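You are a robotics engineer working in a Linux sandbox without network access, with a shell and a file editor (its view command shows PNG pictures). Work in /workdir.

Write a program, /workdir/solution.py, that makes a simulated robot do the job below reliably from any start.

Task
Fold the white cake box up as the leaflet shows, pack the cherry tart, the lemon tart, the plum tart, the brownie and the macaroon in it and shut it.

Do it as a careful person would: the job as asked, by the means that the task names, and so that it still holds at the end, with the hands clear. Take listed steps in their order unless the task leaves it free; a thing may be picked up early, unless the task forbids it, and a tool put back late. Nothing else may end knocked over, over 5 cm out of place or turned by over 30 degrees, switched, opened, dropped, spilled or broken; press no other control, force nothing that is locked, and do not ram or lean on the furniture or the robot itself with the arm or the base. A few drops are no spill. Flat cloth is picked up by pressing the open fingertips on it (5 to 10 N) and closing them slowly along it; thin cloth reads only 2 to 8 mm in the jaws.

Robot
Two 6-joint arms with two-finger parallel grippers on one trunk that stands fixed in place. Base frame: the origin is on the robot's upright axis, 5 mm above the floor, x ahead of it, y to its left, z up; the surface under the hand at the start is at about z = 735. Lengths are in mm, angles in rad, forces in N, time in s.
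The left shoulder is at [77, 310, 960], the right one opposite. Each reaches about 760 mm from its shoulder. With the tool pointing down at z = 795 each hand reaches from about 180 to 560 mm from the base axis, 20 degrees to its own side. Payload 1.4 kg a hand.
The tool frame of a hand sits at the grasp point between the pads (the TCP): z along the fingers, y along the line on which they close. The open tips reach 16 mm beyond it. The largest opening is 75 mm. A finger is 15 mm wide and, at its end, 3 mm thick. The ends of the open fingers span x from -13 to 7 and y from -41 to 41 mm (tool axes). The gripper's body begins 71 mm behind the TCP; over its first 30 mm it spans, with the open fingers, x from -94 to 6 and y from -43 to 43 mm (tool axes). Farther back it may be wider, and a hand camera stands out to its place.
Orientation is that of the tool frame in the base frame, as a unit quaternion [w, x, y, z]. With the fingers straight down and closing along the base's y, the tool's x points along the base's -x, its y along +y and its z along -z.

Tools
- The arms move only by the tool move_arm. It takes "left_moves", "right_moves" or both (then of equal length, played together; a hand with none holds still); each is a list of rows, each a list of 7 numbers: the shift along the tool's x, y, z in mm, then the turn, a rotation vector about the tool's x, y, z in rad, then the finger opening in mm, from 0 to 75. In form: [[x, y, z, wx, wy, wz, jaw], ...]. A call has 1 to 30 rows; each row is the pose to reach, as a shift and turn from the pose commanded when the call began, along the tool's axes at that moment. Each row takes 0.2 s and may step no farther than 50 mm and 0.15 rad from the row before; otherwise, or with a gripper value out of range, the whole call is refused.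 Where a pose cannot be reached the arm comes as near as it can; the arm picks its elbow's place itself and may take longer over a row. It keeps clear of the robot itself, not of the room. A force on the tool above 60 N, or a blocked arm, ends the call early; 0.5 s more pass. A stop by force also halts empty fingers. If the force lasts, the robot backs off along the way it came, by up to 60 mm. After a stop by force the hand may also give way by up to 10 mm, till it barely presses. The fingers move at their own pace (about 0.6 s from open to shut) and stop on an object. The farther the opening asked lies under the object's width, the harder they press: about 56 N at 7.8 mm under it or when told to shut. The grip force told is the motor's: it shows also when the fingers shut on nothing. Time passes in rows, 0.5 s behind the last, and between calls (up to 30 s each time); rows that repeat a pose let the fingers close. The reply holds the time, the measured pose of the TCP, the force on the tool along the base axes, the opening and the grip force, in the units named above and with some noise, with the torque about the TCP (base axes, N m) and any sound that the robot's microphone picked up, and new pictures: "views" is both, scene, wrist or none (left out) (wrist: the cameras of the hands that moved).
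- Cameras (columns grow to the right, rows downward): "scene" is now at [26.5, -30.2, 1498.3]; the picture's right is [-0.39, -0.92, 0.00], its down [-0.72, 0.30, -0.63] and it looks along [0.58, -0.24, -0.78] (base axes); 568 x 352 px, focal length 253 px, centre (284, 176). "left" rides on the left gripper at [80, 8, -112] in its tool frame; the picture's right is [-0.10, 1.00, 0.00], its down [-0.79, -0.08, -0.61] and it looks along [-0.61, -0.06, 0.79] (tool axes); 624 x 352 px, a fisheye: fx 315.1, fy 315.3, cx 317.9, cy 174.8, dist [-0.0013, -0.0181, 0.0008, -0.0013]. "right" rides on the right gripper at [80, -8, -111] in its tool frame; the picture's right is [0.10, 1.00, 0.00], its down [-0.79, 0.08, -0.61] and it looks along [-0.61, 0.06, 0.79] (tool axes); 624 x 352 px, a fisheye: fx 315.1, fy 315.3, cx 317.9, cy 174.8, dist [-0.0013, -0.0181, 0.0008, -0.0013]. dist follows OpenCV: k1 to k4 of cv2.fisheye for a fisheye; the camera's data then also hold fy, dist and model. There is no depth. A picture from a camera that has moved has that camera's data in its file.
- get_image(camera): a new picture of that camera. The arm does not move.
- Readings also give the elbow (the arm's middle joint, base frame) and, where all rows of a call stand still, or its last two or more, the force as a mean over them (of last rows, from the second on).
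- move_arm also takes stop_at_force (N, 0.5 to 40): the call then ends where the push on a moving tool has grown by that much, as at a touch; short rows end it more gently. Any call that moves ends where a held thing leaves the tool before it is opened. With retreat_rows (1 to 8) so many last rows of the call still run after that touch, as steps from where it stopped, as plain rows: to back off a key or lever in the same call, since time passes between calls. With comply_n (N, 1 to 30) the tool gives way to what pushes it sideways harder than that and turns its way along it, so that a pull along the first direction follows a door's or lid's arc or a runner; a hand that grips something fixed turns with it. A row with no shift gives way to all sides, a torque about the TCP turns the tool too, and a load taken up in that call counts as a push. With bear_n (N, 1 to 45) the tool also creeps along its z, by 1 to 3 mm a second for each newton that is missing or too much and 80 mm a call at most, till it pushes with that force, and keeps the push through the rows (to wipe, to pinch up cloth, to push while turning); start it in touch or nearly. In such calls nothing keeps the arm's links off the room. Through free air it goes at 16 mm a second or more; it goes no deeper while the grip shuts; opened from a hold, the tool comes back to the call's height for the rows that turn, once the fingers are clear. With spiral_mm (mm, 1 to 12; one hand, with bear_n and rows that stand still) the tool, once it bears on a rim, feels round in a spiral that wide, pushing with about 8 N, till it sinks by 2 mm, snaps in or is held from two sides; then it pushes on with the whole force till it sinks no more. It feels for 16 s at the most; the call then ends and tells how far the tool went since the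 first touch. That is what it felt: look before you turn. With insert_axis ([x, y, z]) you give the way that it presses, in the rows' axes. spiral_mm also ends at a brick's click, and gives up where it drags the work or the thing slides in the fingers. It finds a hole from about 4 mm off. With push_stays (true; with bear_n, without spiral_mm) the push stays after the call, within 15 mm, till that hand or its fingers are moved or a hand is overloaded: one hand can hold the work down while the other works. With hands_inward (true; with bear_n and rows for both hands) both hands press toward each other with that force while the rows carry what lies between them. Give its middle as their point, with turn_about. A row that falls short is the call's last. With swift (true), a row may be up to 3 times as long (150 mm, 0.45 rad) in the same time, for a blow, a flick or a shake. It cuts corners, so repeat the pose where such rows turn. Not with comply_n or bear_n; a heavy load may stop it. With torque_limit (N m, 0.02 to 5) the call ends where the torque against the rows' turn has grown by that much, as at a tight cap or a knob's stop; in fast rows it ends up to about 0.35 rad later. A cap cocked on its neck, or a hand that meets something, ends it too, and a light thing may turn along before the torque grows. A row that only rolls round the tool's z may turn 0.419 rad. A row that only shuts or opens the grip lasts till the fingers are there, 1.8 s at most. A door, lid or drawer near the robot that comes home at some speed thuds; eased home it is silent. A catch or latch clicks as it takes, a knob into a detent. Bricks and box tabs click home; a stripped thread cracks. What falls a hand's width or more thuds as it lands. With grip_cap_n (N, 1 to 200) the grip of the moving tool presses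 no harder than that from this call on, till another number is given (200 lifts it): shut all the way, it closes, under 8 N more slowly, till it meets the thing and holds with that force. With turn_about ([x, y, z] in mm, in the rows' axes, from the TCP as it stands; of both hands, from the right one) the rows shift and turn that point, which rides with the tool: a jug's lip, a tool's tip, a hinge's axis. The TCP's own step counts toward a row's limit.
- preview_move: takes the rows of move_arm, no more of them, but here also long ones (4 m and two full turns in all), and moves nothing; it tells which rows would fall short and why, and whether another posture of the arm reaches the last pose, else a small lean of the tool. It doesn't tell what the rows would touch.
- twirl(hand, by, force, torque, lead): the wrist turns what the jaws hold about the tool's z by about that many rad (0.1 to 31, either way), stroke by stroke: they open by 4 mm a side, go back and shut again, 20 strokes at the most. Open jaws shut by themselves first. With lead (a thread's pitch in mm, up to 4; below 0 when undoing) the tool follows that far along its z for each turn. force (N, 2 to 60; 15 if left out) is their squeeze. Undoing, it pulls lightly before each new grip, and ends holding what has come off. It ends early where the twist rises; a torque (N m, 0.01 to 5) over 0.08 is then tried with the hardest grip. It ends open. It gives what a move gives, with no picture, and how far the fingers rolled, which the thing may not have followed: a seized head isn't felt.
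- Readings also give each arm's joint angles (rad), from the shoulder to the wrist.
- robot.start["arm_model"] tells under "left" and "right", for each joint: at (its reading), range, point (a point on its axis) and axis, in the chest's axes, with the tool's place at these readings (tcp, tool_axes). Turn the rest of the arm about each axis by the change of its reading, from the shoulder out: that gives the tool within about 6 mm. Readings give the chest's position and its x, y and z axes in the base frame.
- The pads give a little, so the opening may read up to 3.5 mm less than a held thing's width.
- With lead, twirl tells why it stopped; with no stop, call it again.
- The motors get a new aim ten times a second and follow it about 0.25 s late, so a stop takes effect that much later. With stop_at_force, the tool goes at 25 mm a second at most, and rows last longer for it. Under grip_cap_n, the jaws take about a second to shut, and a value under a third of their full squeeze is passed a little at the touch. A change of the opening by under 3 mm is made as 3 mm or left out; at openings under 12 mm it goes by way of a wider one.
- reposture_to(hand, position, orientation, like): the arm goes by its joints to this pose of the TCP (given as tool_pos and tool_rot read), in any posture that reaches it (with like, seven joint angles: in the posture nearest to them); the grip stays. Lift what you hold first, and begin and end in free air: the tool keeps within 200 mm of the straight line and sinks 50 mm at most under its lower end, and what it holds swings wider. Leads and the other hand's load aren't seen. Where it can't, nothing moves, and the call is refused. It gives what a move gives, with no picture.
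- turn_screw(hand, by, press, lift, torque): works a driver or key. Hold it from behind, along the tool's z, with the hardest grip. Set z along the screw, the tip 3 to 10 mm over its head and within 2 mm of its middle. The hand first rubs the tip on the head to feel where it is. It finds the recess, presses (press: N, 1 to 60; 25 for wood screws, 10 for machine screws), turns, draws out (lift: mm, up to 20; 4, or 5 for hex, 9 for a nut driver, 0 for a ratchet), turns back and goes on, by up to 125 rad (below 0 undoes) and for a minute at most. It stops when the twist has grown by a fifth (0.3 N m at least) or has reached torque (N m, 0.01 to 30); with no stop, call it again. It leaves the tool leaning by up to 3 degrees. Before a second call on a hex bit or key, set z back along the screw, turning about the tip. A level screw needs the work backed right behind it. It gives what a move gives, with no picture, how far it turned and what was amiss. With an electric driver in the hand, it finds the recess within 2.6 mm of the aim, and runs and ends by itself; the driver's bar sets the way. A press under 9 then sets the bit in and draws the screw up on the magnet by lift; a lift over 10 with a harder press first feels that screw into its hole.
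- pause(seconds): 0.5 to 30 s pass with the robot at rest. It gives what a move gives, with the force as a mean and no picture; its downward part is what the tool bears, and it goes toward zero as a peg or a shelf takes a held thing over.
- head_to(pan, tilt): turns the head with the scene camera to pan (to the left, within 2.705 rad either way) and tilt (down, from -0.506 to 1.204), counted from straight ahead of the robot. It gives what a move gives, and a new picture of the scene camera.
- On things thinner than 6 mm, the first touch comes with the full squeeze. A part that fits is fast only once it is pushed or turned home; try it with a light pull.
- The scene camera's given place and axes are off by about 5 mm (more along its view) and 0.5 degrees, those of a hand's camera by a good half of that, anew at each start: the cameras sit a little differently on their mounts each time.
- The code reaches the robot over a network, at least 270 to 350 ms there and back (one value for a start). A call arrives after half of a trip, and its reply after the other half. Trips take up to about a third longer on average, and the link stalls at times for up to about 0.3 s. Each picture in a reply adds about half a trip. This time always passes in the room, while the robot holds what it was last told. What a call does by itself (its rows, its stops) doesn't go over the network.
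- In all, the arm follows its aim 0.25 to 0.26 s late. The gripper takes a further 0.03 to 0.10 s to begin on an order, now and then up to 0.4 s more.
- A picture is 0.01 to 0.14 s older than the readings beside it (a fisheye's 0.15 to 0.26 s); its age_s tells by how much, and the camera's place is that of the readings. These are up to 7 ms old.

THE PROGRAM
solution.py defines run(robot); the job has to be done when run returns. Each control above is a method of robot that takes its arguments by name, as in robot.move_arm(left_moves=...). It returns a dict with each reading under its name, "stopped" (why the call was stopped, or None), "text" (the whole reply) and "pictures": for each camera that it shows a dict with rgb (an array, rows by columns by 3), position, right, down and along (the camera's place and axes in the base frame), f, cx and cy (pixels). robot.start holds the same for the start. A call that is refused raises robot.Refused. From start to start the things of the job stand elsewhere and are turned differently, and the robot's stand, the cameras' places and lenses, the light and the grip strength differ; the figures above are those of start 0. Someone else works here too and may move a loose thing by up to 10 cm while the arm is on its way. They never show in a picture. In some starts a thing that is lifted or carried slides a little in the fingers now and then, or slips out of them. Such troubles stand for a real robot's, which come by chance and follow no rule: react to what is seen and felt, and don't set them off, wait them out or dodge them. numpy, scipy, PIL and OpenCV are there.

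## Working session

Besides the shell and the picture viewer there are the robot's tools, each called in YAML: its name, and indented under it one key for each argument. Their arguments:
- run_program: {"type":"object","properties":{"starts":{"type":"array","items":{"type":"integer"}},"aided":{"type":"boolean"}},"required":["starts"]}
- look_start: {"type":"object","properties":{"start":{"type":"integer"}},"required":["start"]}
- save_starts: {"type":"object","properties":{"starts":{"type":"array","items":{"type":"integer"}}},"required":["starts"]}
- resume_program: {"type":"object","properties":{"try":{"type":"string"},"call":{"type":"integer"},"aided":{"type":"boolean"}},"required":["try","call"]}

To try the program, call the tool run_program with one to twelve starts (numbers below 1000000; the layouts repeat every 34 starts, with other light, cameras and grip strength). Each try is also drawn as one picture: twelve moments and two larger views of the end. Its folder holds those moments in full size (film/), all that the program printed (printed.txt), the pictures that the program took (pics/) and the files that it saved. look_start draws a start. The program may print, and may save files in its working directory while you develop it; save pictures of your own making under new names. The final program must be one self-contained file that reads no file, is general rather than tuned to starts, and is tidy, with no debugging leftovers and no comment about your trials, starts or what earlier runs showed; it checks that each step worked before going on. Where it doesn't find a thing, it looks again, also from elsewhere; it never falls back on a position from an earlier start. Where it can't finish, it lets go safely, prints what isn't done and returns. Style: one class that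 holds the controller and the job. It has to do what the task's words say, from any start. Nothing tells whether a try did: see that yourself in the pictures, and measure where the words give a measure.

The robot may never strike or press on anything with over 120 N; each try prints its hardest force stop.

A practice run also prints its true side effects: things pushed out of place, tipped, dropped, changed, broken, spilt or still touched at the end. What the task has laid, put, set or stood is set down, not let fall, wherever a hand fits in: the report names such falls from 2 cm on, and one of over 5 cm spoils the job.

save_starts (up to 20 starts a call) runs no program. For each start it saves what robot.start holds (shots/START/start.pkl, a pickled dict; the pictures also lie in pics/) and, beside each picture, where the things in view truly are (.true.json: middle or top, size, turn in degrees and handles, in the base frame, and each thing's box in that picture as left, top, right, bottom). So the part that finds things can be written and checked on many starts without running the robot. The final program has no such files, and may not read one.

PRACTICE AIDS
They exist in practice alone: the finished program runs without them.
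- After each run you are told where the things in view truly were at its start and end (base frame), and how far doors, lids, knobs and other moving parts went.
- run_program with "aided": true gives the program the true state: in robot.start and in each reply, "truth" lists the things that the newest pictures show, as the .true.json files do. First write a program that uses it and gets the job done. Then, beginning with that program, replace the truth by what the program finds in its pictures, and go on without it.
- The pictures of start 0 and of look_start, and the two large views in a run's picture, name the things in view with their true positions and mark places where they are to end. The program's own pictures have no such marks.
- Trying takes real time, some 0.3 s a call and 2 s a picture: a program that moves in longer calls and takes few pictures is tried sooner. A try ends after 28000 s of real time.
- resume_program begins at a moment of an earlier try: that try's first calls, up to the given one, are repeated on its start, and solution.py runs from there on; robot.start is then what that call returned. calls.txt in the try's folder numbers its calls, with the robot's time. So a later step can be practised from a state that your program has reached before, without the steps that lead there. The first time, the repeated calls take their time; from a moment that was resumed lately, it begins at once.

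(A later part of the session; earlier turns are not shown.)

run_program:
  starts: [171,172,173,174,175,176,177,178,179,180,181,182]

```text
start 171: the program ran to its end; ended at 1288 s after 331 calls; force stops 0; side effects: none; picture: runs/183_start171/film.png
truly, at the start (base frame, mm): white cake box middle [507.0, -183.0, 744.0], turned -161.0 degrees; cherry tart middle [500.0, 230.0, 765.0], turned 52.0 degrees; white cake box inside top [508.0, -185.0, 745.0], turned -161.0 degrees; lemon tart middle [450.0, 168.0, 765.0], turned 89.0 degrees; plum tart middle [400.0, 106.0, 765.0], turned 126.0 degrees; brownie middle [420.0, 249.0, 766.0], turned 60.0 degrees; macaroon middle [363.0, 179.0, 767.0], turned 52.0 degrees; cooling board middle [421.0, 191.0, 748.0], turned 142.0 degrees; white cake box right front ear middle [362.0, -117.0, 744.0], turned to 0.0 degrees (shut 90.0, open 0.0); white cake box right side middle [396.0, -220.0, 744.0], turned to 0.0 degrees (shut 90.0, open 0.0); white cake box inner wall middle [458.0, -37.0, 744.0], turned to 0.0 degrees (shut 90.0, open 0.0); white cake box wall top middle [465.0, -59.0, 744.0], turned to -0.0 degrees (shut 90.0, open 0.0); white cake box front wall middle [473.0, -81.0, 744.0], turned to -0.0 degrees (shut 90.0, open 0.0); white cake box right back ear middle [430.0, -321.0, 744.0], turned to 0.0 degrees (shut 90.0, open 0.0); white cake box left front ear middle [583.0, -43.0, 744.0], turned to 0.0 degrees (shut 90.0, open 0.0); white cake box back wall middle [541.0, -285.0, 744.0], turned to -0.0 degrees (shut 90.0, open 0.0)
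truly, at the end (base frame, mm): white cake box middle [425.0, -83.0, 744.0], turned -176.0 degrees; white cake box inside top [425.0, -85.0, 745.0], turned -176.0 degrees; white cake box right back ear middle [358.0, -172.0, 764.0], turned to 89.5 degrees (shut 90.0, open 0.0); cooling board middle [421.0, 191.0, 748.0], turned 142.0 degrees; white cake box back wall middle [431.0, -170.0, 764.0], turned to 89.4 degrees (shut 90.0, open 0.0)
truly, parts that move: white cake box right front ear turns from 90 (shut) to 0 (open) degrees: 0 at the start, -14.8 to 149.1 on the way, 89.5 at the end; white cake box right side turns from 90 (shut) to 0 (open) degrees: 0 at the start, 0 to 141.4 on the way, 89.7 at the end; white cake box inner wall turns from 90 (shut) to 0 (open) degrees: 0 at the start, -1.1 to 109.4 on the way, 88.3 at the end; white cake box wall top turns from 90 (shut) to 0 (open) degrees: -0 at the start, -0 to 124.9 on the way, 90.7 at the end; white cake box front wall turns from 90 (shut) to 0 (open) degrees: -0 at the start, -0.1 to 91.6 on the way, 89.3 at the end; white cake box right back ear turns from 90 (shut) to 0 (open) degrees: 0 at the start, -14.8 to 172 on the way, 89.5 at the end; white cake box left front ear turns from 90 (shut) to 0 (open) degrees: 0 at the start, -18.8 to 145.6 on the way, 89.5 at the end; white cake box back wall turns from 90 (shut) to 0 (open) degrees: -0 at the start, -0.1 to 90.8 on the way, 89.4 at the end
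A try to roll the inner wall over and lock its tabs failed: the tabs did not click home.
The box is folded, packed and shut.

start 172: the program ran to its end; ended at 1240 s after 300 calls; force stops 0; side effects: none; picture: runs/183_start172/film.png
truly, at the start (base frame, mm): white cake box middle [365.0, -83.0, 747.0], turned -158.0 degrees; cherry tart middle [521.0, 304.0, 768.0], turned 77.0 degrees; white cake box inside top [366.0, -84.0, 748.0], turned -158.0 degrees; lemon tart middle [502.0, 226.0, 768.0], turned 114.0 degrees; plum tart middle [484.0, 148.0, 768.0], turned 151.0 degrees; brownie middle [440.0, 286.0, 769.0], turned 85.0 degrees; macaroon middle [419.0, 199.0, 770.0], turned 77.0 degrees; white cake box right front ear middle [216.0, -26.0, 747.0], turned to 0.0 degrees (shut 90.0, open 0.0); white cake box front wall middle [325.0, 17.0, 747.0], turned to -0.0 degrees (shut 90.0, open 0.0); white cake box wall top middle [316.0, 39.0, 747.0], turned to -0.0 degrees (shut 90.0, open 0.0); white cake box inner wall middle [307.0, 61.0, 747.0], turned to 0.0 degrees (shut 90.0, open 0.0); white cake box right side middle [257.0, -127.0, 747.0], turned to 0.0 degrees (shut 90.0, open 0.0); cooling board middle [466.0, 234.0, 751.0], turned 167.0 degrees; white cake box left front ear middle [433.0, 62.0, 747.0], turned to 0.0 degrees (shut 90.0, open 0.0); white cake box left side middle [474.0, -39.0, 747.0], turned to 0.0 degrees (shut 90.0, open 0.0); white cake box right back ear middle [297.0, -225.0, 747.0], turned to 0.0 degrees (shut 90.0, open 0.0)
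truly, at the end (base frame, mm): white cake box middle [421.0, -76.0, 747.0], turned -176.0 degrees; white cake box inside top [421.0, -77.0, 748.0], turned -176.0 degrees; white cake box right back ear middle [353.0, -163.0, 767.0], turned to 89.3 degrees (shut 90.0, open 0.0); cooling board middle [466.0, 234.0, 751.0], turned 167.0 degrees; white cake box back wall middle [426.0, -163.0, 768.0], turned to 87.1 degrees (shut 90.0, open 0.0)
truly, parts that move: white cake box right front ear turns from 90 (shut) to 0 (open) degrees: 0 at the start, -13.3 to 149.9 on the way, 89.5 at the end; white cake box front wall turns from 90 (shut) to 0 (open) degrees: -0 at the start, -0.1 to 90.9 on the way, 89.3 at the end; white cake box wall top turns from 90 (shut) to 0 (open) degrees: -0 at the start, -0.1 to 124 on the way, 91.2 at the end; white cake box inner wall turns from 90 (shut) to 0 (open) degrees: 0 at the start, -1.1 to 109.8 on the way, 87.9 at the end; white cake box right side turns from 90 (shut) to 0 (open) degrees: 0 at the start, 0 to 140.6 on the way, 89.9 at the end; white cake box left front ear turns from 90 (shut) to 0 (open) degrees: 0 at the start, -14.6 to 152.4 on the way, 89.5 at the end; white cake box left side turns from 90 (shut) to 0 (open) degrees: 0 at the start, 0 to 143.2 on the way, 89.5 at the end; white cake box right back ear turns from 90 (shut) to 0 (open) degrees: 0 at the start, -13.2 to 172 on the way, 89.3 at the end
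A try to pack the macaroon failed: the macaroon is not where it was.
The box is folded, packed and shut.

start 173: the program ran to its end; ended at 1643 s after 396 calls; force stops 0; side effects: none; picture: runs/183_start173/film.png
truly, at the start (base frame, mm): white cake box middle [359.0, -301.0, 733.0], turned -158.0 degrees; cherry tart middle [356.0, 164.0, 754.0], turned 152.0 degrees; white cake box inside top [360.0, -302.0, 734.0], turned -158.0 degrees; lemon tart middle [426.0, 126.0, 754.0], turned -171.0 degrees; plum tart middle [496.0, 88.0, 754.0], turned -134.0 degrees; brownie middle [352.0, 82.0, 755.0], turned 160.0 degrees; macaroon middle [431.0, 39.0, 756.0], turned 152.0 degrees; white cake box front wall middle [319.0, -202.0, 733.0], turned to -0.1 degrees (shut 90.0, open 0.0); white cake box wall top middle [310.0, -179.0, 733.0], turned to 0.0 degrees (shut 90.0, open 0.0); white cake box inner wall middle [301.0, -158.0, 733.0], turned to 0.0 degrees (shut 90.0, open 0.0); white cake box left front ear middle [426.0, -156.0, 733.0], turned to -0.0 degrees (shut 90.0, open 0.0); white cake box left side middle [468.0, -257.0, 733.0], turned to -0.0 degrees (shut 90.0, open 0.0); white cake box right front ear middle [210.0, -244.0, 733.0], turned to -0.0 degrees (shut 90.0, open 0.0); white cake box right side middle [251.0, -345.0, 733.0], turned to -0.0 degrees (shut 90.0, open 0.0); white cake box back wall middle [400.0, -400.0, 733.0], turned to -0.0 degrees (shut 90.0, open 0.0); white cake box left back ear middle [507.0, -356.0, 733.0], turned to 0.0 degrees (shut 90.0, open 0.0)
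truly, at the end (base frame, mm): white cake box middle [426.0, -129.0, 733.0], turned 177.0 degrees; white cake box inside top [426.0, -131.0, 734.0], turned 177.0 degrees; white cake box right back ear middle [349.0, -209.0, 753.0], turned to 89.3 degrees (shut 90.0, open 0.0); white cake box back wall middle [422.0, -216.0, 753.0], turned to 87.1 degrees (shut 90.0, open 0.0); white cake box right lid wing middle [334.0, -130.0, 755.0], turned to 89.8 degrees (shut 90.0, open 0.0); white cake box right side middle [330.0, -124.0, 753.0], turned to 90.2 degrees (shut 90.0, open 0.0); white cake box lid middle [426.0, -136.0, 770.0], turned to 95.2 degrees (shut 90.0, open 0.0)
truly, parts that move: white cake box front wall turns from 90 (shut) to 0 (open) degrees: -0.1 at the start, -1.3 to 90.9 on the way, 89.3 at the end; white cake box wall top turns from 90 (shut) to 0 (open) degrees: 0 at the start, 0 to 125.2 on the way, 90.9 at the end; white cake box inner wall turns from 90 (shut) to 0 (open) degrees: 0 at the start, -0.8 to 109.8 on the way, 88.1 at the end; white cake box left front ear turns from 90 (shut) to 0 (open) degrees: -0 at the start, -14.2 to 152.3 on the way, 89.5 at the end; white cake box left side turns from 90 (shut) to 0 (open) degrees: -0 at the start, -0 to 142.8 on the way, 89.5 at the end; white cake box right front ear turns from 90 (shut) to 0 (open) degrees: -0 at the start, -7.9 to 147.6 on the way, 89.5 at the end; white cake box right side turns from 90 (shut) to 0 (open) degrees: -0 at the start, -0 to 138 on the way, 90.2 at the end; white cake box back wall turns from 90 (shut) to 0 (open) degrees: -0 at the start, -3.6 to 90.7 on the way, 87.1 at the end
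A try to fold the back wall up failed: the back wall did not come up.
A try to pack the plum tart failed: the plum tart slipped out of the jaws.
The box is folded, packed and shut.

start 174: the program ran to its end; ended at 1644 s after 412 calls; force stops 0; side effects: none; picture: runs/183_start174/film.png
truly, at the start (base frame, mm): white cake box middle [488.0, -15.0, 742.0], turned 171.0 degrees; cherry tart middle [450.0, 364.0, 763.0], turned 177.0 degrees; white cake box inside top [488.0, -17.0, 743.0], turned 171.0 degrees; lemon tart middle [530.0, 359.0, 763.0], turned -146.0 degrees; plum tart middle [609.0, 355.0, 763.0], turned -109.0 degrees; brownie middle [481.0, 288.0, 764.0], turned -175.0 degrees; macaroon middle [571.0, 282.0, 765.0], turned 177.0 degrees; white cake box right side middle [372.0, 4.0, 742.0], turned to 0.0 degrees (shut 90.0, open 0.0); white cake box right back ear middle [355.0, -102.0, 742.0], turned to 0.0 degrees (shut 90.0, open 0.0); white cake box right front ear middle [390.0, 111.0, 742.0], turned to 0.0 degrees (shut 90.0, open 0.0); white cake box right lid wing middle [348.0, -207.0, 742.0], turned to 0.0 degrees (shut 90.0, open 0.0); white cake box back wall middle [471.0, -121.0, 742.0], turned to -0.0 degrees (shut 90.0, open 0.0); white cake box front wall middle [505.0, 91.0, 742.0], turned to -0.0 degrees (shut 90.0, open 0.0); cooling board middle [528.0, 322.0, 746.0], turned -93.0 degrees; white cake box wall top middle [509.0, 114.0, 742.0], turned to -0.0 degrees (shut 90.0, open 0.0); white cake box inner wall middle [513.0, 137.0, 742.0], turned to 0.0 degrees (shut 90.0, open 0.0)
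truly, at the end (base frame, mm): white cake box middle [432.0, -54.0, 742.0], turned -167.0 degrees; white cake box inside top [432.0, -56.0, 743.0], turned -167.0 degrees; cooling board middle [528.0, 322.0, 746.0], turned -93.0 degrees; white cake box right back ear middle [379.0, -152.0, 762.0], turned to 89.3 degrees (shut 90.0, open 0.0)
truly, parts that move: white cake box right side turns from 90 (shut) to 0 (open) degrees: 0 at the start, 0 to 139.1 on the way, 89.5 at the end; white cake box right back ear turns from 90 (shut) to 0 (open) degrees: 0 at the start, -10.5 to 172 on the way, 89.3 at the end; white cake box right front ear turns from 90 (shut) to 0 (open) degrees: 0 at the start, -10 to 149.1 on the way, 89.5 at the end; white cake box right lid wing turns from 90 (shut) to 0 (open) degrees: 0 at the start, 0 to 159.8 on the way, 89 at the end; white cake box back wall turns from 90 (shut) to 0 (open) degrees: -0 at the start, -2.4 to 90.7 on the way, 87.1 at the end; white cake box front wall turns from 90 (shut) to 0 (open) degrees: -0 at the start, -1.4 to 91.2 on the way, 89.3 at the end; white cake box wall top turns from 90 (shut) to 0 (open) degrees: -0 at the start, -0 to 115.2 on the way, 90.5 at the end; white cake box inner wall turns from 90 (shut) to 0 (open) degrees: 0 at the start, -0.9 to 110.8 on the way, 88.6 at the end
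A try to pack the lemon tart failed: the lemon tart slipped out of the jaws.
The box is folded, packed and shut.

start 175: the program ran to its end; ended at 1171 s after 287 calls; force stops 0; side effects: none; picture: runs/183_start175/film.png
truly, at the start (base frame, mm): white cake box middle [427.0, -176.0, 751.0], turned -161.0 degrees; cherry tart middle [368.0, 200.0, 773.0], turned 180.0 degrees; white cake box inside top [427.0, -177.0, 753.0], turned -161.0 degrees; lemon tart middle [448.0, 199.0, 773.0], turned -143.0 degrees; plum tart middle [528.0, 198.0, 773.0], turned -106.0 degrees; brownie middle [403.0, 125.0, 774.0], turned -172.0 degrees; macaroon middle [493.0, 124.0, 774.0], turned 180.0 degrees; white cake box right front ear middle [281.0, -111.0, 751.0], turned to 0.0 degrees (shut 90.0, open 0.0); white cake box inner wall middle [376.0, -30.0, 751.0], turned to 0.0 degrees (shut 90.0, open 0.0); white cake box wall top middle [384.0, -52.0, 751.0], turned to -0.0 degrees (shut 90.0, open 0.0); white cake box front wall middle [392.0, -74.0, 751.0], turned to -0.0 degrees (shut 90.0, open 0.0); white cake box right side middle [316.0, -214.0, 751.0], turned to 0.0 degrees (shut 90.0, open 0.0); white cake box left front ear middle [502.0, -35.0, 751.0], turned to 0.0 degrees (shut 90.0, open 0.0); white cake box right back ear middle [351.0, -315.0, 751.0], turned to 0.0 degrees (shut 90.0, open 0.0); white cake box left side middle [537.0, -137.0, 751.0], turned to 0.0 degrees (shut 90.0, open 0.0); white cake box back wall middle [462.0, -277.0, 751.0], turned to -0.0 degrees (shut 90.0, open 0.0)
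truly, at the end (base frame, mm): white cake box middle [415.0, -74.0, 751.0], turned -176.0 degrees; white cake box inside top [416.0, -75.0, 753.0], turned -176.0 degrees; white cake box right back ear middle [348.0, -162.0, 772.0], turned to 89.3 degrees (shut 90.0, open 0.0); white cake box back wall middle [422.0, -161.0, 772.0], turned to 87.1 degrees (shut 90.0, open 0.0)
truly, parts that move: white cake box right front ear turns from 90 (shut) to 0 (open) degrees: 0 at the start, -17.7 to 150.8 on the way, 89.5 at the end; white cake box inner wall turns from 90 (shut) to 0 (open) degrees: 0 at the start, -0.8 to 109.6 on the way, 87.3 at the end; white cake box wall top turns from 90 (shut) to 0 (open) degrees: -0 at the start, -0 to 128.9 on the way, 91.9 at the end; white cake box front wall turns from 90 (shut) to 0 (open) degrees: -0 at the start, -0.1 to 90.8 on the way, 89.3 at the end; white cake box right side turns from 90 (shut) to 0 (open) degrees: 0 at the start, 0 to 142.5 on the way, 89.6 at the end; white cake box left front ear turns from 90 (shut) to 0 (open) degrees: 0 at the start, -23 to 146 on the way, 89.5 at the end; white cake box right back ear turns from 90 (shut) to 0 (open) degrees: 0 at the start, -17.7 to 172 on the way, 89.3 at the end; white cake box left side turns from 90 (shut) to 0 (open) degrees: 0 at the start, 0 to 144.4 on the way, 89.6 at the end
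The box is folded, packed and shut.

start 176: the program ran to its end; ended at 1211 s after 294 calls; force stops 0; side effects: none; picture: runs/183_start176/film.png
truly, at the start (base frame, mm): white cake box middle [469.0, -120.0, 745.0], turned -170.0 degrees; cherry tart middle [451.0, 229.0, 767.0], turned -153.0 degrees; white cake box inside top [469.0, -121.0, 747.0], turned -170.0 degrees; lemon tart middle [523.0, 265.0, 767.0], turned -116.0 degrees; plum tart middle [595.0, 300.0, 767.0], turned -79.0 degrees; brownie middle [516.0, 178.0, 768.0], turned -145.0 degrees; macaroon middle [597.0, 218.0, 768.0], turned -153.0 degrees; white cake box right front ear middle [335.0, -33.0, 745.0], turned to 0.0 degrees (shut 90.0, open 0.0); white cake box right side middle [354.0, -140.0, 745.0], turned to 0.0 degrees (shut 90.0, open 0.0); white cake box front wall middle [450.0, -14.0, 745.0], turned to -0.0 degrees (shut 90.0, open 0.0); white cake box wall top middle [446.0, 9.0, 745.0], turned to -0.0 degrees (shut 90.0, open 0.0); white cake box right back ear middle [373.0, -245.0, 745.0], turned to 0.0 degrees (shut 90.0, open 0.0); white cake box inner wall middle [442.0, 32.0, 745.0], turned to 0.0 degrees (shut 90.0, open 0.0); white cake box back wall middle [488.0, -225.0, 745.0], turned to -0.0 degrees (shut 90.0, open 0.0); white cake box left front ear middle [565.0, 8.0, 745.0], turned to 0.0 degrees (shut 90.0, open 0.0); white cake box left side middle [584.0, -99.0, 745.0], turned to 0.0 degrees (shut 90.0, open 0.0)
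truly, at the end (base frame, mm): white cake box middle [420.0, -79.0, 745.0], turned -176.0 degrees; white cake box inside top [420.0, -80.0, 747.0], turned -176.0 degrees; white cake box right back ear middle [352.0, -167.0, 766.0], turned to 89.3 degrees (shut 90.0, open 0.0); white cake box back wall middle [425.0, -166.0, 766.0], turned to 87.1 degrees (shut 90.0, open 0.0)
truly, parts that move: white cake box right front ear turns from 90 (shut) to 0 (open) degrees: 0 at the start, -21.2 to 150.6 on the way, 89.5 at the end; white cake box right side turns from 90 (shut) to 0 (open) degrees: 0 at the start, 0 to 143.8 on the way, 89.8 at the end; white cake box front wall turns from 90 (shut) to 0 (open) degrees: -0 at the start, -0.1 to 90.9 on the way, 89.3 at the end; white cake box wall top turns from 90 (shut) to 0 (open) degrees: -0 at the start, -0 to 123.7 on the way, 91.3 at the end; white cake box right back ear turns from 90 (shut) to 0 (open) degrees: 0 at the start, -21.2 to 172 on the way, 89.3 at the end; white cake box inner wall turns from 90 (shut) to 0 (open) degrees: 0 at the start, -1.3 to 109.2 on the way, 87.7 at the end; white cake box back wall turns from 90 (shut) to 0 (open) degrees: -0 at the start, -0.1 to 90.7 on the way, 87.1 at the end; white cake box left front ear turns from 90 (shut) to 0 (open) degrees: 0 at the start, -23.3 to 145.7 on the way, 89.5 at the end
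The box is folded, packed and shut.

start 177: the program ran to its end; ended at 1316 s after 319 calls; force stops 0; side effects: none; picture: runs/183_start177/film.png
truly, at the start (base frame, mm): white cake box middle [479.0, -308.0, 739.0], turned 160.0 degrees; cherry tart middle [716.0, 109.0, 760.0], turned 78.0 degrees; white cake box inside top [478.0, -309.0, 740.0], turned 160.0 degrees; lemon tart middle [697.0, 31.0, 760.0], turned 115.0 degrees; plum tart middle [679.0, -47.0, 760.0], turned 152.0 degrees; brownie middle [635.0, 91.0, 761.0], turned 86.0 degrees; macaroon middle [615.0, 3.0, 762.0], turned 78.0 degrees; white cake box right side middle [369.0, -267.0, 739.0], turned to 0.0 degrees (shut 90.0, open 0.0); white cake box right front ear middle [407.0, -165.0, 739.0], turned to 0.0 degrees (shut 90.0, open 0.0); white cake box right back ear middle [332.0, -367.0, 739.0], turned to 0.0 degrees (shut 90.0, open 0.0); white cake box front wall middle [516.0, -207.0, 739.0], turned to -0.0 degrees (shut 90.0, open 0.0); white cake box wall top middle [524.0, -185.0, 739.0], turned to -0.0 degrees (shut 90.0, open 0.0); white cake box inner wall middle [533.0, -163.0, 739.0], turned to 0.0 degrees (shut 90.0, open 0.0); white cake box back wall middle [441.0, -408.0, 739.0], turned to -0.0 degrees (shut 90.0, open 0.0); white cake box right lid wing middle [304.0, -469.0, 739.0], turned to 0.0 degrees (shut 90.0, open 0.0); white cake box left side middle [588.0, -349.0, 739.0], turned to 0.0 degrees (shut 90.0, open 0.0)
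truly, at the end (base frame, mm): white cake box middle [423.0, -100.0, 739.0], turned 175.0 degrees; white cake box inside top [423.0, -102.0, 740.0], turned 175.0 degrees; white cake box right back ear middle [343.0, -177.0, 759.0], turned to 89.3 degrees (shut 90.0, open 0.0); white cake box back wall middle [416.0, -187.0, 759.0], turned to 87.1 degrees (shut 90.0, open 0.0)
truly, parts that move: white cake box right side turns from 90 (shut) to 0 (open) degrees: 0 at the start, 0 to 146.8 on the way, 89.8 at the end; white cake box right front ear turns from 90 (shut) to 0 (open) degrees: 0 at the start, -29.1 to 148.3 on the way, 89.5 at the end; white cake box right back ear turns from 90 (shut) to 0 (open) degrees: 0 at the start, -29 to 168 on the way, 89.3 at the end; white cake box front wall turns from 90 (shut) to 0 (open) degrees: -0 at the start, -0.1 to 90.7 on the way, 89.3 at the end; white cake box wall top turns from 90 (shut) to 0 (open) degrees: -0 at the start, -0.1 to 126.3 on the way, 94.7 at the end; white cake box inner wall turns from 90 (shut) to 0 (open) degrees: 0 at the start, -0.9 to 109.8 on the way, 84.3 at the end; white cake box back wall turns from 90 (shut) to 0 (open) degrees: -0 at the start, -0.1 to 90.7 on the way, 87.1 at the end; white cake box right lid wing turns from 90 (shut) to 0 (open) degrees: 0 at the start, 0 to 163.5 on the way, 89.5 at the end
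The box is folded, packed and shut.

start 178: the program ran to its end; ended at 1241 s after 297 calls; force stops 0; side effects: lemon tart broken; picture: runs/183_start178/film.png
truly, at the start (base frame, mm): white cake box middle [514.0, -183.0, 751.0], turned 151.0 degrees; cherry tart middle [535.0, 235.0, 772.0], turned 88.0 degrees; white cake box inside top [514.0, -185.0, 752.0], turned 151.0 degrees; lemon tart middle [531.0, 155.0, 772.0], turned 125.0 degrees; plum tart middle [527.0, 75.0, 772.0], turned 162.0 degrees; brownie middle [459.0, 203.0, 773.0], turned 96.0 degrees; macaroon middle [454.0, 113.0, 774.0], turned 88.0 degrees; white cake box right side middle [412.0, -126.0, 751.0], turned to 0.0 degrees (shut 90.0, open 0.0); white cake box right back ear middle [361.0, -220.0, 751.0], turned to 0.0 degrees (shut 90.0, open 0.0); white cake box right front ear middle [465.0, -31.0, 751.0], turned to 0.0 degrees (shut 90.0, open 0.0); white cake box right lid wing middle [318.0, -316.0, 751.0], turned to 0.0 degrees (shut 90.0, open 0.0); white cake box back wall middle [463.0, -277.0, 751.0], turned to -0.0 degrees (shut 90.0, open 0.0); white cake box front wall middle [566.0, -89.0, 751.0], turned to -0.0 degrees (shut 90.0, open 0.0); white cake box wall top middle [578.0, -68.0, 751.0], turned to -0.0 degrees (shut 90.0, open 0.0); cooling board middle [494.0, 156.0, 755.0], turned 178.0 degrees; white cake box inner wall middle [589.0, -48.0, 751.0], turned to 0.0 degrees (shut 90.0, open 0.0)
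truly, at the end (base frame, mm): white cake box middle [421.0, -96.0, 751.0], turned -177.0 degrees; white cake box inside top [421.0, -98.0, 752.0], turned -177.0 degrees; white cake box right back ear middle [352.0, -184.0, 771.0], turned to 89.3 degrees (shut 90.0, open 0.0); white cake box back wall middle [425.0, -184.0, 771.0], turned to 87.0 degrees (shut 90.0, open 0.0); white cake box right lid wing middle [329.0, -106.0, 773.0], turned to 88.7 degrees (shut 90.0, open 0.0); white cake box right side middle [324.0, -102.0, 771.0], turned to 89.6 degrees (shut 90.0, open 0.0)
truly, parts that move: white cake box right side turns from 90 (shut) to 0 (open) degrees: 0 at the start, 0 to 143.6 on the way, 89.6 at the end; white cake box right back ear turns from 90 (shut) to 0 (open) degrees: 0 at the start, -21.2 to 172 on the way, 89.3 at the end; white cake box right front ear turns from 90 (shut) to 0 (open) degrees: 0 at the start, -21.3 to 150.4 on the way, 89.5 at the end; white cake box right lid wing turns from 90 (shut) to 0 (open) degrees: 0 at the start, 0 to 162.6 on the way, 88.7 at the end; white cake box back wall turns from 90 (shut) to 0 (open) degrees: -0 at the start, -0.1 to 90.8 on the way, 87 at the end; white cake box front wall turns from 90 (shut) to 0 (open) degrees: -0 at the start, -0.1 to 91 on the way, 89.3 at the end; white cake box wall top turns from 90 (shut) to 0 (open) degrees: -0 at the start, -0 to 120.8 on the way, 90.7 at the end; white cake box inner wall turns from 90 (shut) to 0 (open) degrees: 0 at the start, -1.1 to 109.2 on the way, 88.4 at the end
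The box is folded, packed and shut.

start 179: the program ran to its end; ended at 1409 s after 343 calls; force stops 0; side effects: none; picture: runs/183_start179/film.png
truly, at the start (base frame, mm): white cake box middle [487.0, -250.0, 750.0], turned 11.0 degrees; cherry tart middle [608.0, 114.0, 771.0], turned -7.0 degrees; white cake box inside top [487.0, -248.0, 752.0], turned 11.0 degrees; lemon tart middle [529.0, 125.0, 771.0], turned 30.0 degrees; plum tart middle [450.0, 135.0, 771.0], turned 67.0 degrees; brownie middle [582.0, 193.0, 773.0], turned 1.0 degrees; macaroon middle [493.0, 204.0, 773.0], turned -7.0 degrees; white cake box left back ear middle [352.0, -168.0, 750.0], turned to 0.0 degrees (shut 90.0, open 0.0); white cake box left lid wing middle [341.0, -62.0, 750.0], turned to 0.0 degrees (shut 90.0, open 0.0); white cake box left side middle [372.0, -272.0, 750.0], turned to -0.0 degrees (shut 90.0, open 0.0); white cake box lid middle [447.0, -44.0, 750.0], turned to 0.0 degrees (shut 90.0, open 0.0); white cake box back wall middle [467.0, -145.0, 750.0], turned to -0.0 degrees (shut 90.0, open 0.0); white cake box lid flap middle [428.0, 51.0, 750.0], turned to 0.1 degrees (shut 90.0, open 0.0); white cake box right lid wing middle [552.0, -21.0, 750.0], turned to 0.0 degrees (shut 90.0, open 0.0); white cake box left front ear middle [393.0, -379.0, 750.0], turned to -0.0 degrees (shut 90.0, open 0.0); white cake box right back ear middle [581.0, -123.0, 750.0], turned to 0.0 degrees (shut 90.0, open 0.0)
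truly, at the end (base frame, mm): white cake box middle [462.0, -84.0, 750.0], turned 168.0 degrees; white cake box inside top [462.0, -86.0, 752.0], turned 168.0 degrees; white cake box back wall middle [443.0, -170.0, 771.0], turned to 87.5 degrees (shut 90.0, open 0.0)
truly, parts that move: white cake box left back ear turns from 90 (shut) to 0 (open) degrees: 0 at the start, -27.6 to 172 on the way, 89.3 at the end; white cake box left lid wing turns from 90 (shut) to 0 (open) degrees: 0 at the start, 0 to 165.5 on the way, 89.7 at the end; white cake box left side turns from 90 (shut) to 0 (open) degrees: -0 at the start, -0 to 147.6 on the way, 89.5 at the end; white cake box lid turns from 90 (shut) to 0 (open) degrees: 0 at the start, -2.7 to 94.9 on the way, 94.9 at the end; white cake box back wall turns from 90 (shut) to 0 (open) degrees: -0 at the start, -0.3 to 90.8 on the way, 87.5 at the end; white cake box lid flap turns from 90 (shut) to 0 (open) degrees: 0.1 at the start, 0 to 120.7 on the way, 85.5 at the end; white cake box right lid wing turns from 90 (shut) to 0 (open) degrees: 0 at the start, 0 to 165.2 on the way, 89.9 at the end; white cake box left front ear turns from 90 (shut) to 0 (open) degrees: -0 at the start, -27.1 to 149.8 on the way, 89.5 at the end
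A try to fold the back wall up failed: the back wall did not come up.
The box is folded, packed and shut.

start 180: the program ran to its end; ended at 1122 s after 283 calls; force stops 0; side effects: none; picture: runs/183_start180/film.png
truly, at the start (base frame, mm): white cake box middle [452.0, -123.0, 748.0], turned 157.0 degrees; cherry tart middle [595.0, 182.0, 769.0], turned 14.0 degrees; white cake box inside top [451.0, -125.0, 749.0], turned 157.0 degrees; lemon tart middle [517.0, 164.0, 769.0], turned 51.0 degrees; plum tart middle [439.0, 146.0, 769.0], turned 88.0 degrees; brownie middle [544.0, 246.0, 770.0], turned 22.0 degrees; macaroon middle [456.0, 226.0, 771.0], turned 14.0 degrees; white cake box right side middle [344.0, -78.0, 748.0], turned to 0.0 degrees (shut 90.0, open 0.0); white cake box right back ear middle [303.0, -176.0, 748.0], turned to 0.0 degrees (shut 90.0, open 0.0); white cake box right front ear middle [386.0, 23.0, 748.0], turned to 0.0 degrees (shut 90.0, open 0.0); white cake box right lid wing middle [271.0, -277.0, 748.0], turned to 0.0 degrees (shut 90.0, open 0.0); white cake box back wall middle [411.0, -222.0, 748.0], turned to -0.0 degrees (shut 90.0, open 0.0); cooling board middle [509.0, 200.0, 752.0], turned 104.0 degrees; white cake box front wall middle [493.0, -24.0, 748.0], turned to -0.0 degrees (shut 90.0, open 0.0); white cake box lid middle [371.0, -316.0, 748.0], turned to -0.0 degrees (shut 90.0, open 0.0); white cake box wall top middle [503.0, -2.0, 748.0], turned to -0.0 degrees (shut 90.0, open 0.0)
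truly, at the end (base frame, mm): white cake box middle [429.0, -77.0, 748.0], turned -175.0 degrees; white cake box inside top [429.0, -79.0, 749.0], turned -175.0 degrees; white cake box right back ear middle [363.0, -167.0, 768.0], turned to 89.3 degrees (shut 90.0, open 0.0); white cake box back wall middle [436.0, -164.0, 768.0], turned to 87.1 degrees (shut 90.0, open 0.0); cooling board middle [509.0, 200.0, 752.0], turned 104.0 degrees
truly, parts that move: white cake box right side turns from 90 (shut) to 0 (open) degrees: 0 at the start, 0 to 145.6 on the way, 89.5 at the end; white cake box right back ear turns from 90 (shut) to 0 (open) degrees: 0 at the start, -21.2 to 172 on the way, 89.3 at the end; white cake box right front ear turns from 90 (shut) to 0 (open) degrees: 0 at the start, -20.9 to 147.8 on the way, 89.5 at the end; white cake box right lid wing turns from 90 (shut) to 0 (open) degrees: 0 at the start, 0 to 165 on the way, 89.8 at the end; white cake box back wall turns from 90 (shut) to 0 (open) degrees: -0 at the start, -0.1 to 90.8 on the way, 87.1 at the end; white cake box front wall turns from 90 (shut) to 0 (open) degrees: -0 at the start, -0.1 to 90.7 on the way, 89.3 at the end; white cake box lid turns from 90 (shut) to 0 (open) degrees: -0 at the start, -2 to 95.2 on the way, 95.2 at the end; white cake box wall top turns from 90 (shut) to 0 (open) degrees: -0 at the start, -0 to 127.4 on the way, 91.4 at the end
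The box is folded, packed and shut.

start 181: the program ran to its end; ended at 1470 s after 352 calls; force stops 1, the hardest at 60 N; side effects: none; picture: runs/183_start181/film.png
truly, at the start (base frame, mm): white cake box middle [514.0, -235.0, 741.0], turned 164.0 degrees; cherry tart middle [423.0, 113.0, 763.0], turned -157.0 degrees; white cake box inside top [514.0, -236.0, 743.0], turned 164.0 degrees; lemon tart middle [497.0, 143.0, 763.0], turned -120.0 degrees; plum tart middle [571.0, 173.0, 763.0], turned -83.0 degrees; brownie middle [484.0, 58.0, 764.0], turned -149.0 degrees; macaroon middle [567.0, 91.0, 764.0], turned -157.0 degrees; white cake box right side middle [402.0, -203.0, 741.0], turned to -0.0 degrees (shut 90.0, open 0.0); white cake box right front ear middle [432.0, -98.0, 741.0], turned to -0.0 degrees (shut 90.0, open 0.0); white cake box right back ear middle [373.0, -305.0, 741.0], turned to 0.0 degrees (shut 90.0, open 0.0); white cake box front wall middle [544.0, -131.0, 741.0], turned to -0.0 degrees (shut 90.0, open 0.0); white cake box wall top middle [550.0, -108.0, 741.0], turned to 0.0 degrees (shut 90.0, open 0.0); white cake box back wall middle [485.0, -338.0, 741.0], turned to 0.0 degrees (shut 90.0, open 0.0); white cake box inner wall middle [557.0, -86.0, 741.0], turned to 0.0 degrees (shut 90.0, open 0.0); white cake box right lid wing middle [353.0, -409.0, 741.0], turned to 0.0 degrees (shut 90.0, open 0.0); white cake box lid middle [458.0, -436.0, 741.0], turned to -0.0 degrees (shut 90.0, open 0.0)
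truly, at the end (base frame, mm): white cake box middle [442.0, -110.0, 741.0], turned -172.0 degrees; white cake box inside top [442.0, -112.0, 743.0], turned -172.0 degrees; white cake box back wall middle [454.0, -197.0, 762.0], turned to 87.1 degrees (shut 90.0, open 0.0); white cake box right lid wing middle [351.0, -127.0, 763.0], turned to 89.5 degrees (shut 90.0, open 0.0); white cake box right side middle [346.0, -123.0, 762.0], turned to 89.6 degrees (shut 90.0, open 0.0)
truly, parts that move: white cake box right side turns from 90 (shut) to 0 (open) degrees: -0 at the start, -0 to 143.2 on the way, 89.6 at the end; white cake box right front ear turns from 90 (shut) to 0 (open) degrees: -0 at the start, -20.1 to 150.8 on the way, 89.5 at the end; white cake box right back ear turns from 90 (shut) to 0 (open) degrees: 0 at the start, -20.1 to 172 on the way, 89.3 at the end; white cake box front wall turns from 90 (shut) to 0 (open) degrees: -0 at the start, -0.2 to 91.1 on the way, 89.3 at the end; white cake box wall top turns from 90 (shut) to 0 (open) degrees: 0 at the start, -0.1 to 128.8 on the way, 91.7 at the end; white cake box back wall turns from 90 (shut) to 0 (open) degrees: 0 at the start, -0.1 to 90.8 on the way, 87.1 at the end; white cake box inner wall turns from 90 (shut) to 0 (open) degrees: 0 at the start, -1.2 to 111.1 on the way, 87.5 at the end; white cake box right lid wing turns from 90 (shut) to 0 (open) degrees: 0 at the start, 0 to 164.3 on the way, 89.5 at the end
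A try to roll the inner wall over and lock its tabs failed: a move ended early (stopped in row 11 (left hand): the arm was blocked (hand on something outside); the commanded pose is now the measured one).
A try to fold the back wall up failed: the back wall did not come up.
A try to pack the cherry tart failed: the cherry tart is not where it was.
The box is folded, packed and shut.

start 182: the program ran to its end; ended at 1339 s after 365 calls; force stops 0; side effects: none; picture: runs/183_start182/film.png
truly, at the start (base frame, mm): white cake box middle [457.0, -122.0, 743.0], turned 158.0 degrees; cherry tart middle [433.0, 292.0, 765.0], turned 67.0 degrees; white cake box inside top [456.0, -124.0, 745.0], turned 158.0 degrees; lemon tart middle [400.0, 219.0, 765.0], turned 104.0 degrees; plum tart middle [368.0, 146.0, 765.0], turned 141.0 degrees; brownie middle [350.0, 290.0, 766.0], turned 75.0 degrees; macaroon middle [314.0, 208.0, 766.0], turned 67.0 degrees; white cake box right side middle [348.0, -79.0, 743.0], turned to 0.0 degrees (shut 90.0, open 0.0); cooling board middle [366.0, 234.0, 748.0], turned 157.0 degrees; white cake box right front ear middle [388.0, 22.0, 743.0], turned to 0.0 degrees (shut 90.0, open 0.0); white cake box right back ear middle [309.0, -178.0, 743.0], turned to 0.0 degrees (shut 90.0, open 0.0); white cake box front wall middle [496.0, -23.0, 743.0], turned to -0.0 degrees (shut 90.0, open 0.0); white cake box wall top middle [505.0, 0.0, 743.0], turned to -0.0 degrees (shut 90.0, open 0.0); white cake box back wall middle [417.0, -222.0, 743.0], turned to -0.0 degrees (shut 90.0, open 0.0); white cake box inner wall middle [514.0, 21.0, 743.0], turned to 0.0 degrees (shut 90.0, open 0.0); white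 cake box right lid wing middle [278.0, -279.0, 743.0], turned to 0.0 degrees (shut 90.0, open 0.0)
truly, at the end (base frame, mm): white cake box middle [372.0, -139.0, 743.0], turned -166.0 degrees; white cake box inside top [373.0, -141.0, 745.0], turned -166.0 degrees; white cake box right back ear middle [321.0, -238.0, 764.0], turned to 89.3 degrees (shut 90.0, open 0.0); white cake box back wall middle [393.0, -224.0, 764.0], turned to 87.1 degrees (shut 90.0, open 0.0); cooling board middle [367.0, 234.0, 748.0], turned 157.0 degrees; white cake box right lid wing middle [284.0, -166.0, 765.0], turned to 91.8 degrees (shut 90.0, open 0.0); white cake box right side middle [278.0, -162.0, 764.0], turned to 89.5 degrees (shut 90.0, open 0.0); white cake box lid middle [374.0, -146.0, 781.0], turned to 95.2 degrees (shut 90.0, open 0.0)
truly, parts that move: white cake box right side turns from 90 (shut) to 0 (open) degrees: 0 at the start, 0 to 142.4 on the way, 89.5 at the end; white cake box right front ear turns from 90 (shut) to 0 (open) degrees: 0 at the start, -18 to 146.4 on the way, 89.5 at the end; white cake box right back ear turns from 90 (shut) to 0 (open) degrees: 0 at the start, -18 to 171.7 on the way, 89.3 at the end; white cake box front wall turns from 90 (shut) to 0 (open) degrees: -0 at the start, -0.1 to 91.3 on the way, 89.3 at the end; white cake box wall top turns from 90 (shut) to 0 (open) degrees: -0 at the start, -0.1 to 119.8 on the way, 91.1 at the end; white cake box back wall turns from 90 (shut) to 0 (open) degrees: -0 at the start, -0.1 to 90.8 on the way, 87.1 at the end; white cake box inner wall turns from 90 (shut) to 0 (open) degrees: 0 at the start, -1.2 to 109.2 on the way, 88 at the end; white cake box right lid wing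 turns from 90 (shut) to 0 (open) degrees: 0 at the start, 0 to 165.2 on the way, 91.8 at the end
A try to pack the macaroon failed: the jaws did not close on the macaroon.
A try to pack the macaroon failed: the macaroon is not where it was.
The box is folded, packed and shut.
```

```bash
cd /workdir; rm -f /tmp/*.png; cat dev/ends.py; python3 dev/ends.py 183
```

```text
"""ends.py run: the last pictures that each try took of the box"""
import sys,glob,cv2,numpy as np
ims=[]
for d in sorted(glob.glob(f'/workdir/runs/{sys.argv[1]}_start*')):
    f=sorted(glob.glob(d+'/film/*.png'))[-1]; a=cv2.imread(f); h,w=a.shape[:2]
    a=cv2.resize(a,(480,int(480*h/w)),interpolation=cv2.INTER_AREA); cv2.putText(a,d[-3:],(4,20),0,.7,(0,255,255),2); ims.append(a)
while len(ims)%4: ims.append(0*ims[0])
cv2.imwrite('/tmp/a.png',np.vstack([np.hstack(ims[i:i+4]) for i in range(0,len(ims),4)])); print(h,w)
400 640
```

View /tmp/a.png

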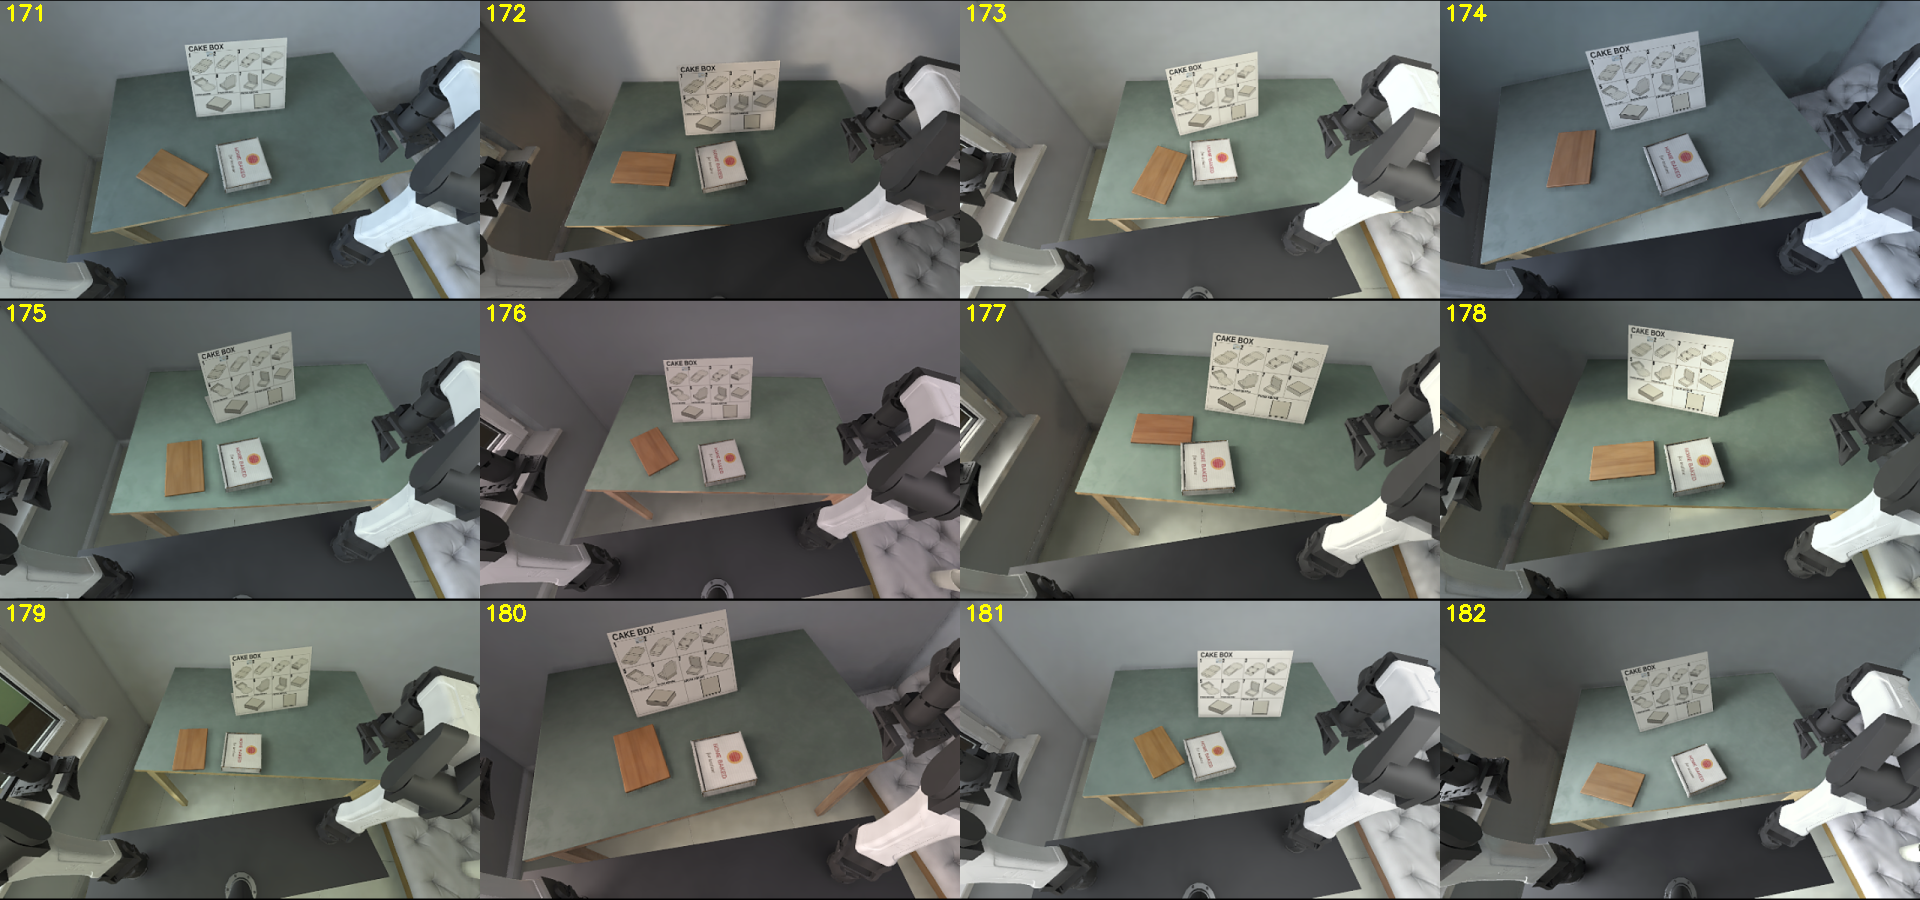

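```bash
cd /workdir; rm -f /tmp/*.png; ls runs/183_start178 runs/183_start178/pics | tr '\n' ' ' | sed 's/\.png//g; s/[0-9]*_[a-z]*\.json//g' | tr -s ' ' | tail -c 900; echo; sed -n '215,297p' runs/183_start178/calls.txt | awk '{printf "%s:%s%s ", $1,$2,($4=="move_arm"?"":$4)}'; cat dev/pv.py
```

```text
36_right 136_scene 140_left 140_scene 152_left 152_scene 157_right 157_scene 161_right 161_scene 169_right 169_scene 172_right 172_scene 175_right 175_scene 177_right 177_scene 180_right 180_scene 182_right 182_scene 190_right 190_scene 193_right 193_scene 194_right 194_scene 197_right 197_scene 198_right 198_scene 207_right 207_scene 210_right 210_scene 213_right 213_scene 216_left 216_scene 218_right 218_scene 221_right 221_scene 227_right 227_scene 230_right 230_scene 232_scene 233_left 234_left 238_left 238_scene 240_left 243_scene 244_left 245_left 251_left 251_scene 253_left 256_scene 257_left 258_left 264_left 264_scene 266_left 268_scene 269_left 270_left 274_left 274_scene 276_left 278_scene 279_left 280_left 291_left 291_scene 293_left 295_scene 296_left 296_scene 300_left 300_scene 302_left 302_scene 303_left 303_scene 308_left 308_scene 309_left 309_right 309_scene 312_scene 
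215:960.7 216:968.1 217:968.4get_image 218:975.9 219:978.0 220:979.4 221:981.0 222:985.5 223:990.9 224:995.7 225:999.0 226:1006.2 227:1007.4 228:1007.9get_image 229:1015.8 230:1017.6 231:1019.0 232:1020.4 233:1021.7 234:1022.9 235:1027.8 236:1034.4 237:1037.5 238:1040.7 239:1048.1 240:1049.1 241:1049.5get_image 242:1057.8 243:1059.5 244:1060.9 245:1062.3 246:1063.5 247:1064.8 248:1069.2 249:1073.4 250:1078.2 251:1081.4 252:1088.2 253:1088.5get_image 254:1095.0 255:1097.0 256:1098.6 257:1100.1 258:1104.5 259:1110.0 260:1113.0 261:1116.3 262:1122.4 263:1122.7get_image 264:1129.2 265:1131.0 266:1132.4 267:1133.8 268:1136.1 269:1137.7 270:1139.1 271:1141.0 272:1142.4 273:1144.3 274:1145.5 275:1147.3 276:1151.6 277:1154.7 278:1157.9 279:1164.9 280:1169.6 281:1176.7 282:1180.9 283:1187.8 284:1191.2 285:1194.4 286:1199.4 287:1201.5 288:1205.2 289:1208.4 290:1210.0 291:1212.5 292:1214.5 293:1219.5 294:1225.7 295:1237.1 296:1240.6 297:1240.9get_image """pv.py cols scale run_start:168s:170l ... : saved pictures of a try"""
import sys,cv2,numpy as np
ims=[];k=float(sys.argv[2]);c=int(sys.argv[1])
for a in sys.argv[3:]:
    run,*ps=a.split(':')
    for p in ps:
        im=cv2.imread(f"/workdir/runs/{run.replace('_','_start')}/pics/{int(p[:-1]):03d}_{dict(s='scene',l='left',r='right')[p[-1]]}.png")
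        im=cv2.resize(im,(int(624*k),int(352*k)),interpolation=cv2.INTER_CUBIC); cv2.putText(im,run[-3:]+' '+p,(4,16),0,.5,(0,255,255),1); ims.append(im)
while len(ims)%c: ims.append(0*ims[0])
cv2.imwrite('/tmp/a.png',np.vstack([np.hstack(ims[i:i+c]) for i in range(0,len(ims),c)]))
```

```bash
cd /workdir; cat > dev/inside.py <<'E'
"""inside.py run: the head's view of the box when the shutting begins"""
import sys,glob,cv2,numpy as np,re,json
ims=[]
for d in sorted(glob.glob(f'/workdir/runs/{sys.argv[1]}_start*')):
    P={}
    for f in glob.glob(d+'/pics/*.png'):
        n,c=re.search(r'(\d+)_(\w+)\.png',f).groups(); P.setdefault(int(n),{})[c]=f
    last=max(n for n in P if 'scene' not in P[n]); n=min([n for n in P if n>last] or [last]); f=P[n].get('scene') or list(P[n].values())[0]; a=cv2.imread(f)
    b=a.astype(int); y=cv2.blur(((b[...,2]-b[...,0]>50)&(b[...,1]>1.9*b[...,0])&(b[...,1]>.72*b[...,2])).astype(np.float32),(7,7)); y[:,:120]=0; y[260:]=0; y[:,400:]=0
    v,u=np.unravel_index(y.argmax(),y.shape); a=cv2.getRectSubPix(a,(120,120),(float(u),float(v+15)))
    a=cv2.resize(a,(300,300),interpolation=cv2.INTER_CUBIC); cv2.putText(a,d[-3:],(4,20),0,.7,(0,255,255),2); ims.append(a)
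while len(ims)%6: ims.append(0*ims[0])
cv2.imwrite('/tmp/a.png',np.vstack([np.hstack(ims[i:i+6]) for i in range(0,len(ims),6)]))
E
python3 dev/inside.py 183; mv /tmp/a.png /tmp/b.png; python3 dev/pv.py 3 .85 183_178:244l:245l:251l:253l:266l:293l
```

```text
(no output)
```

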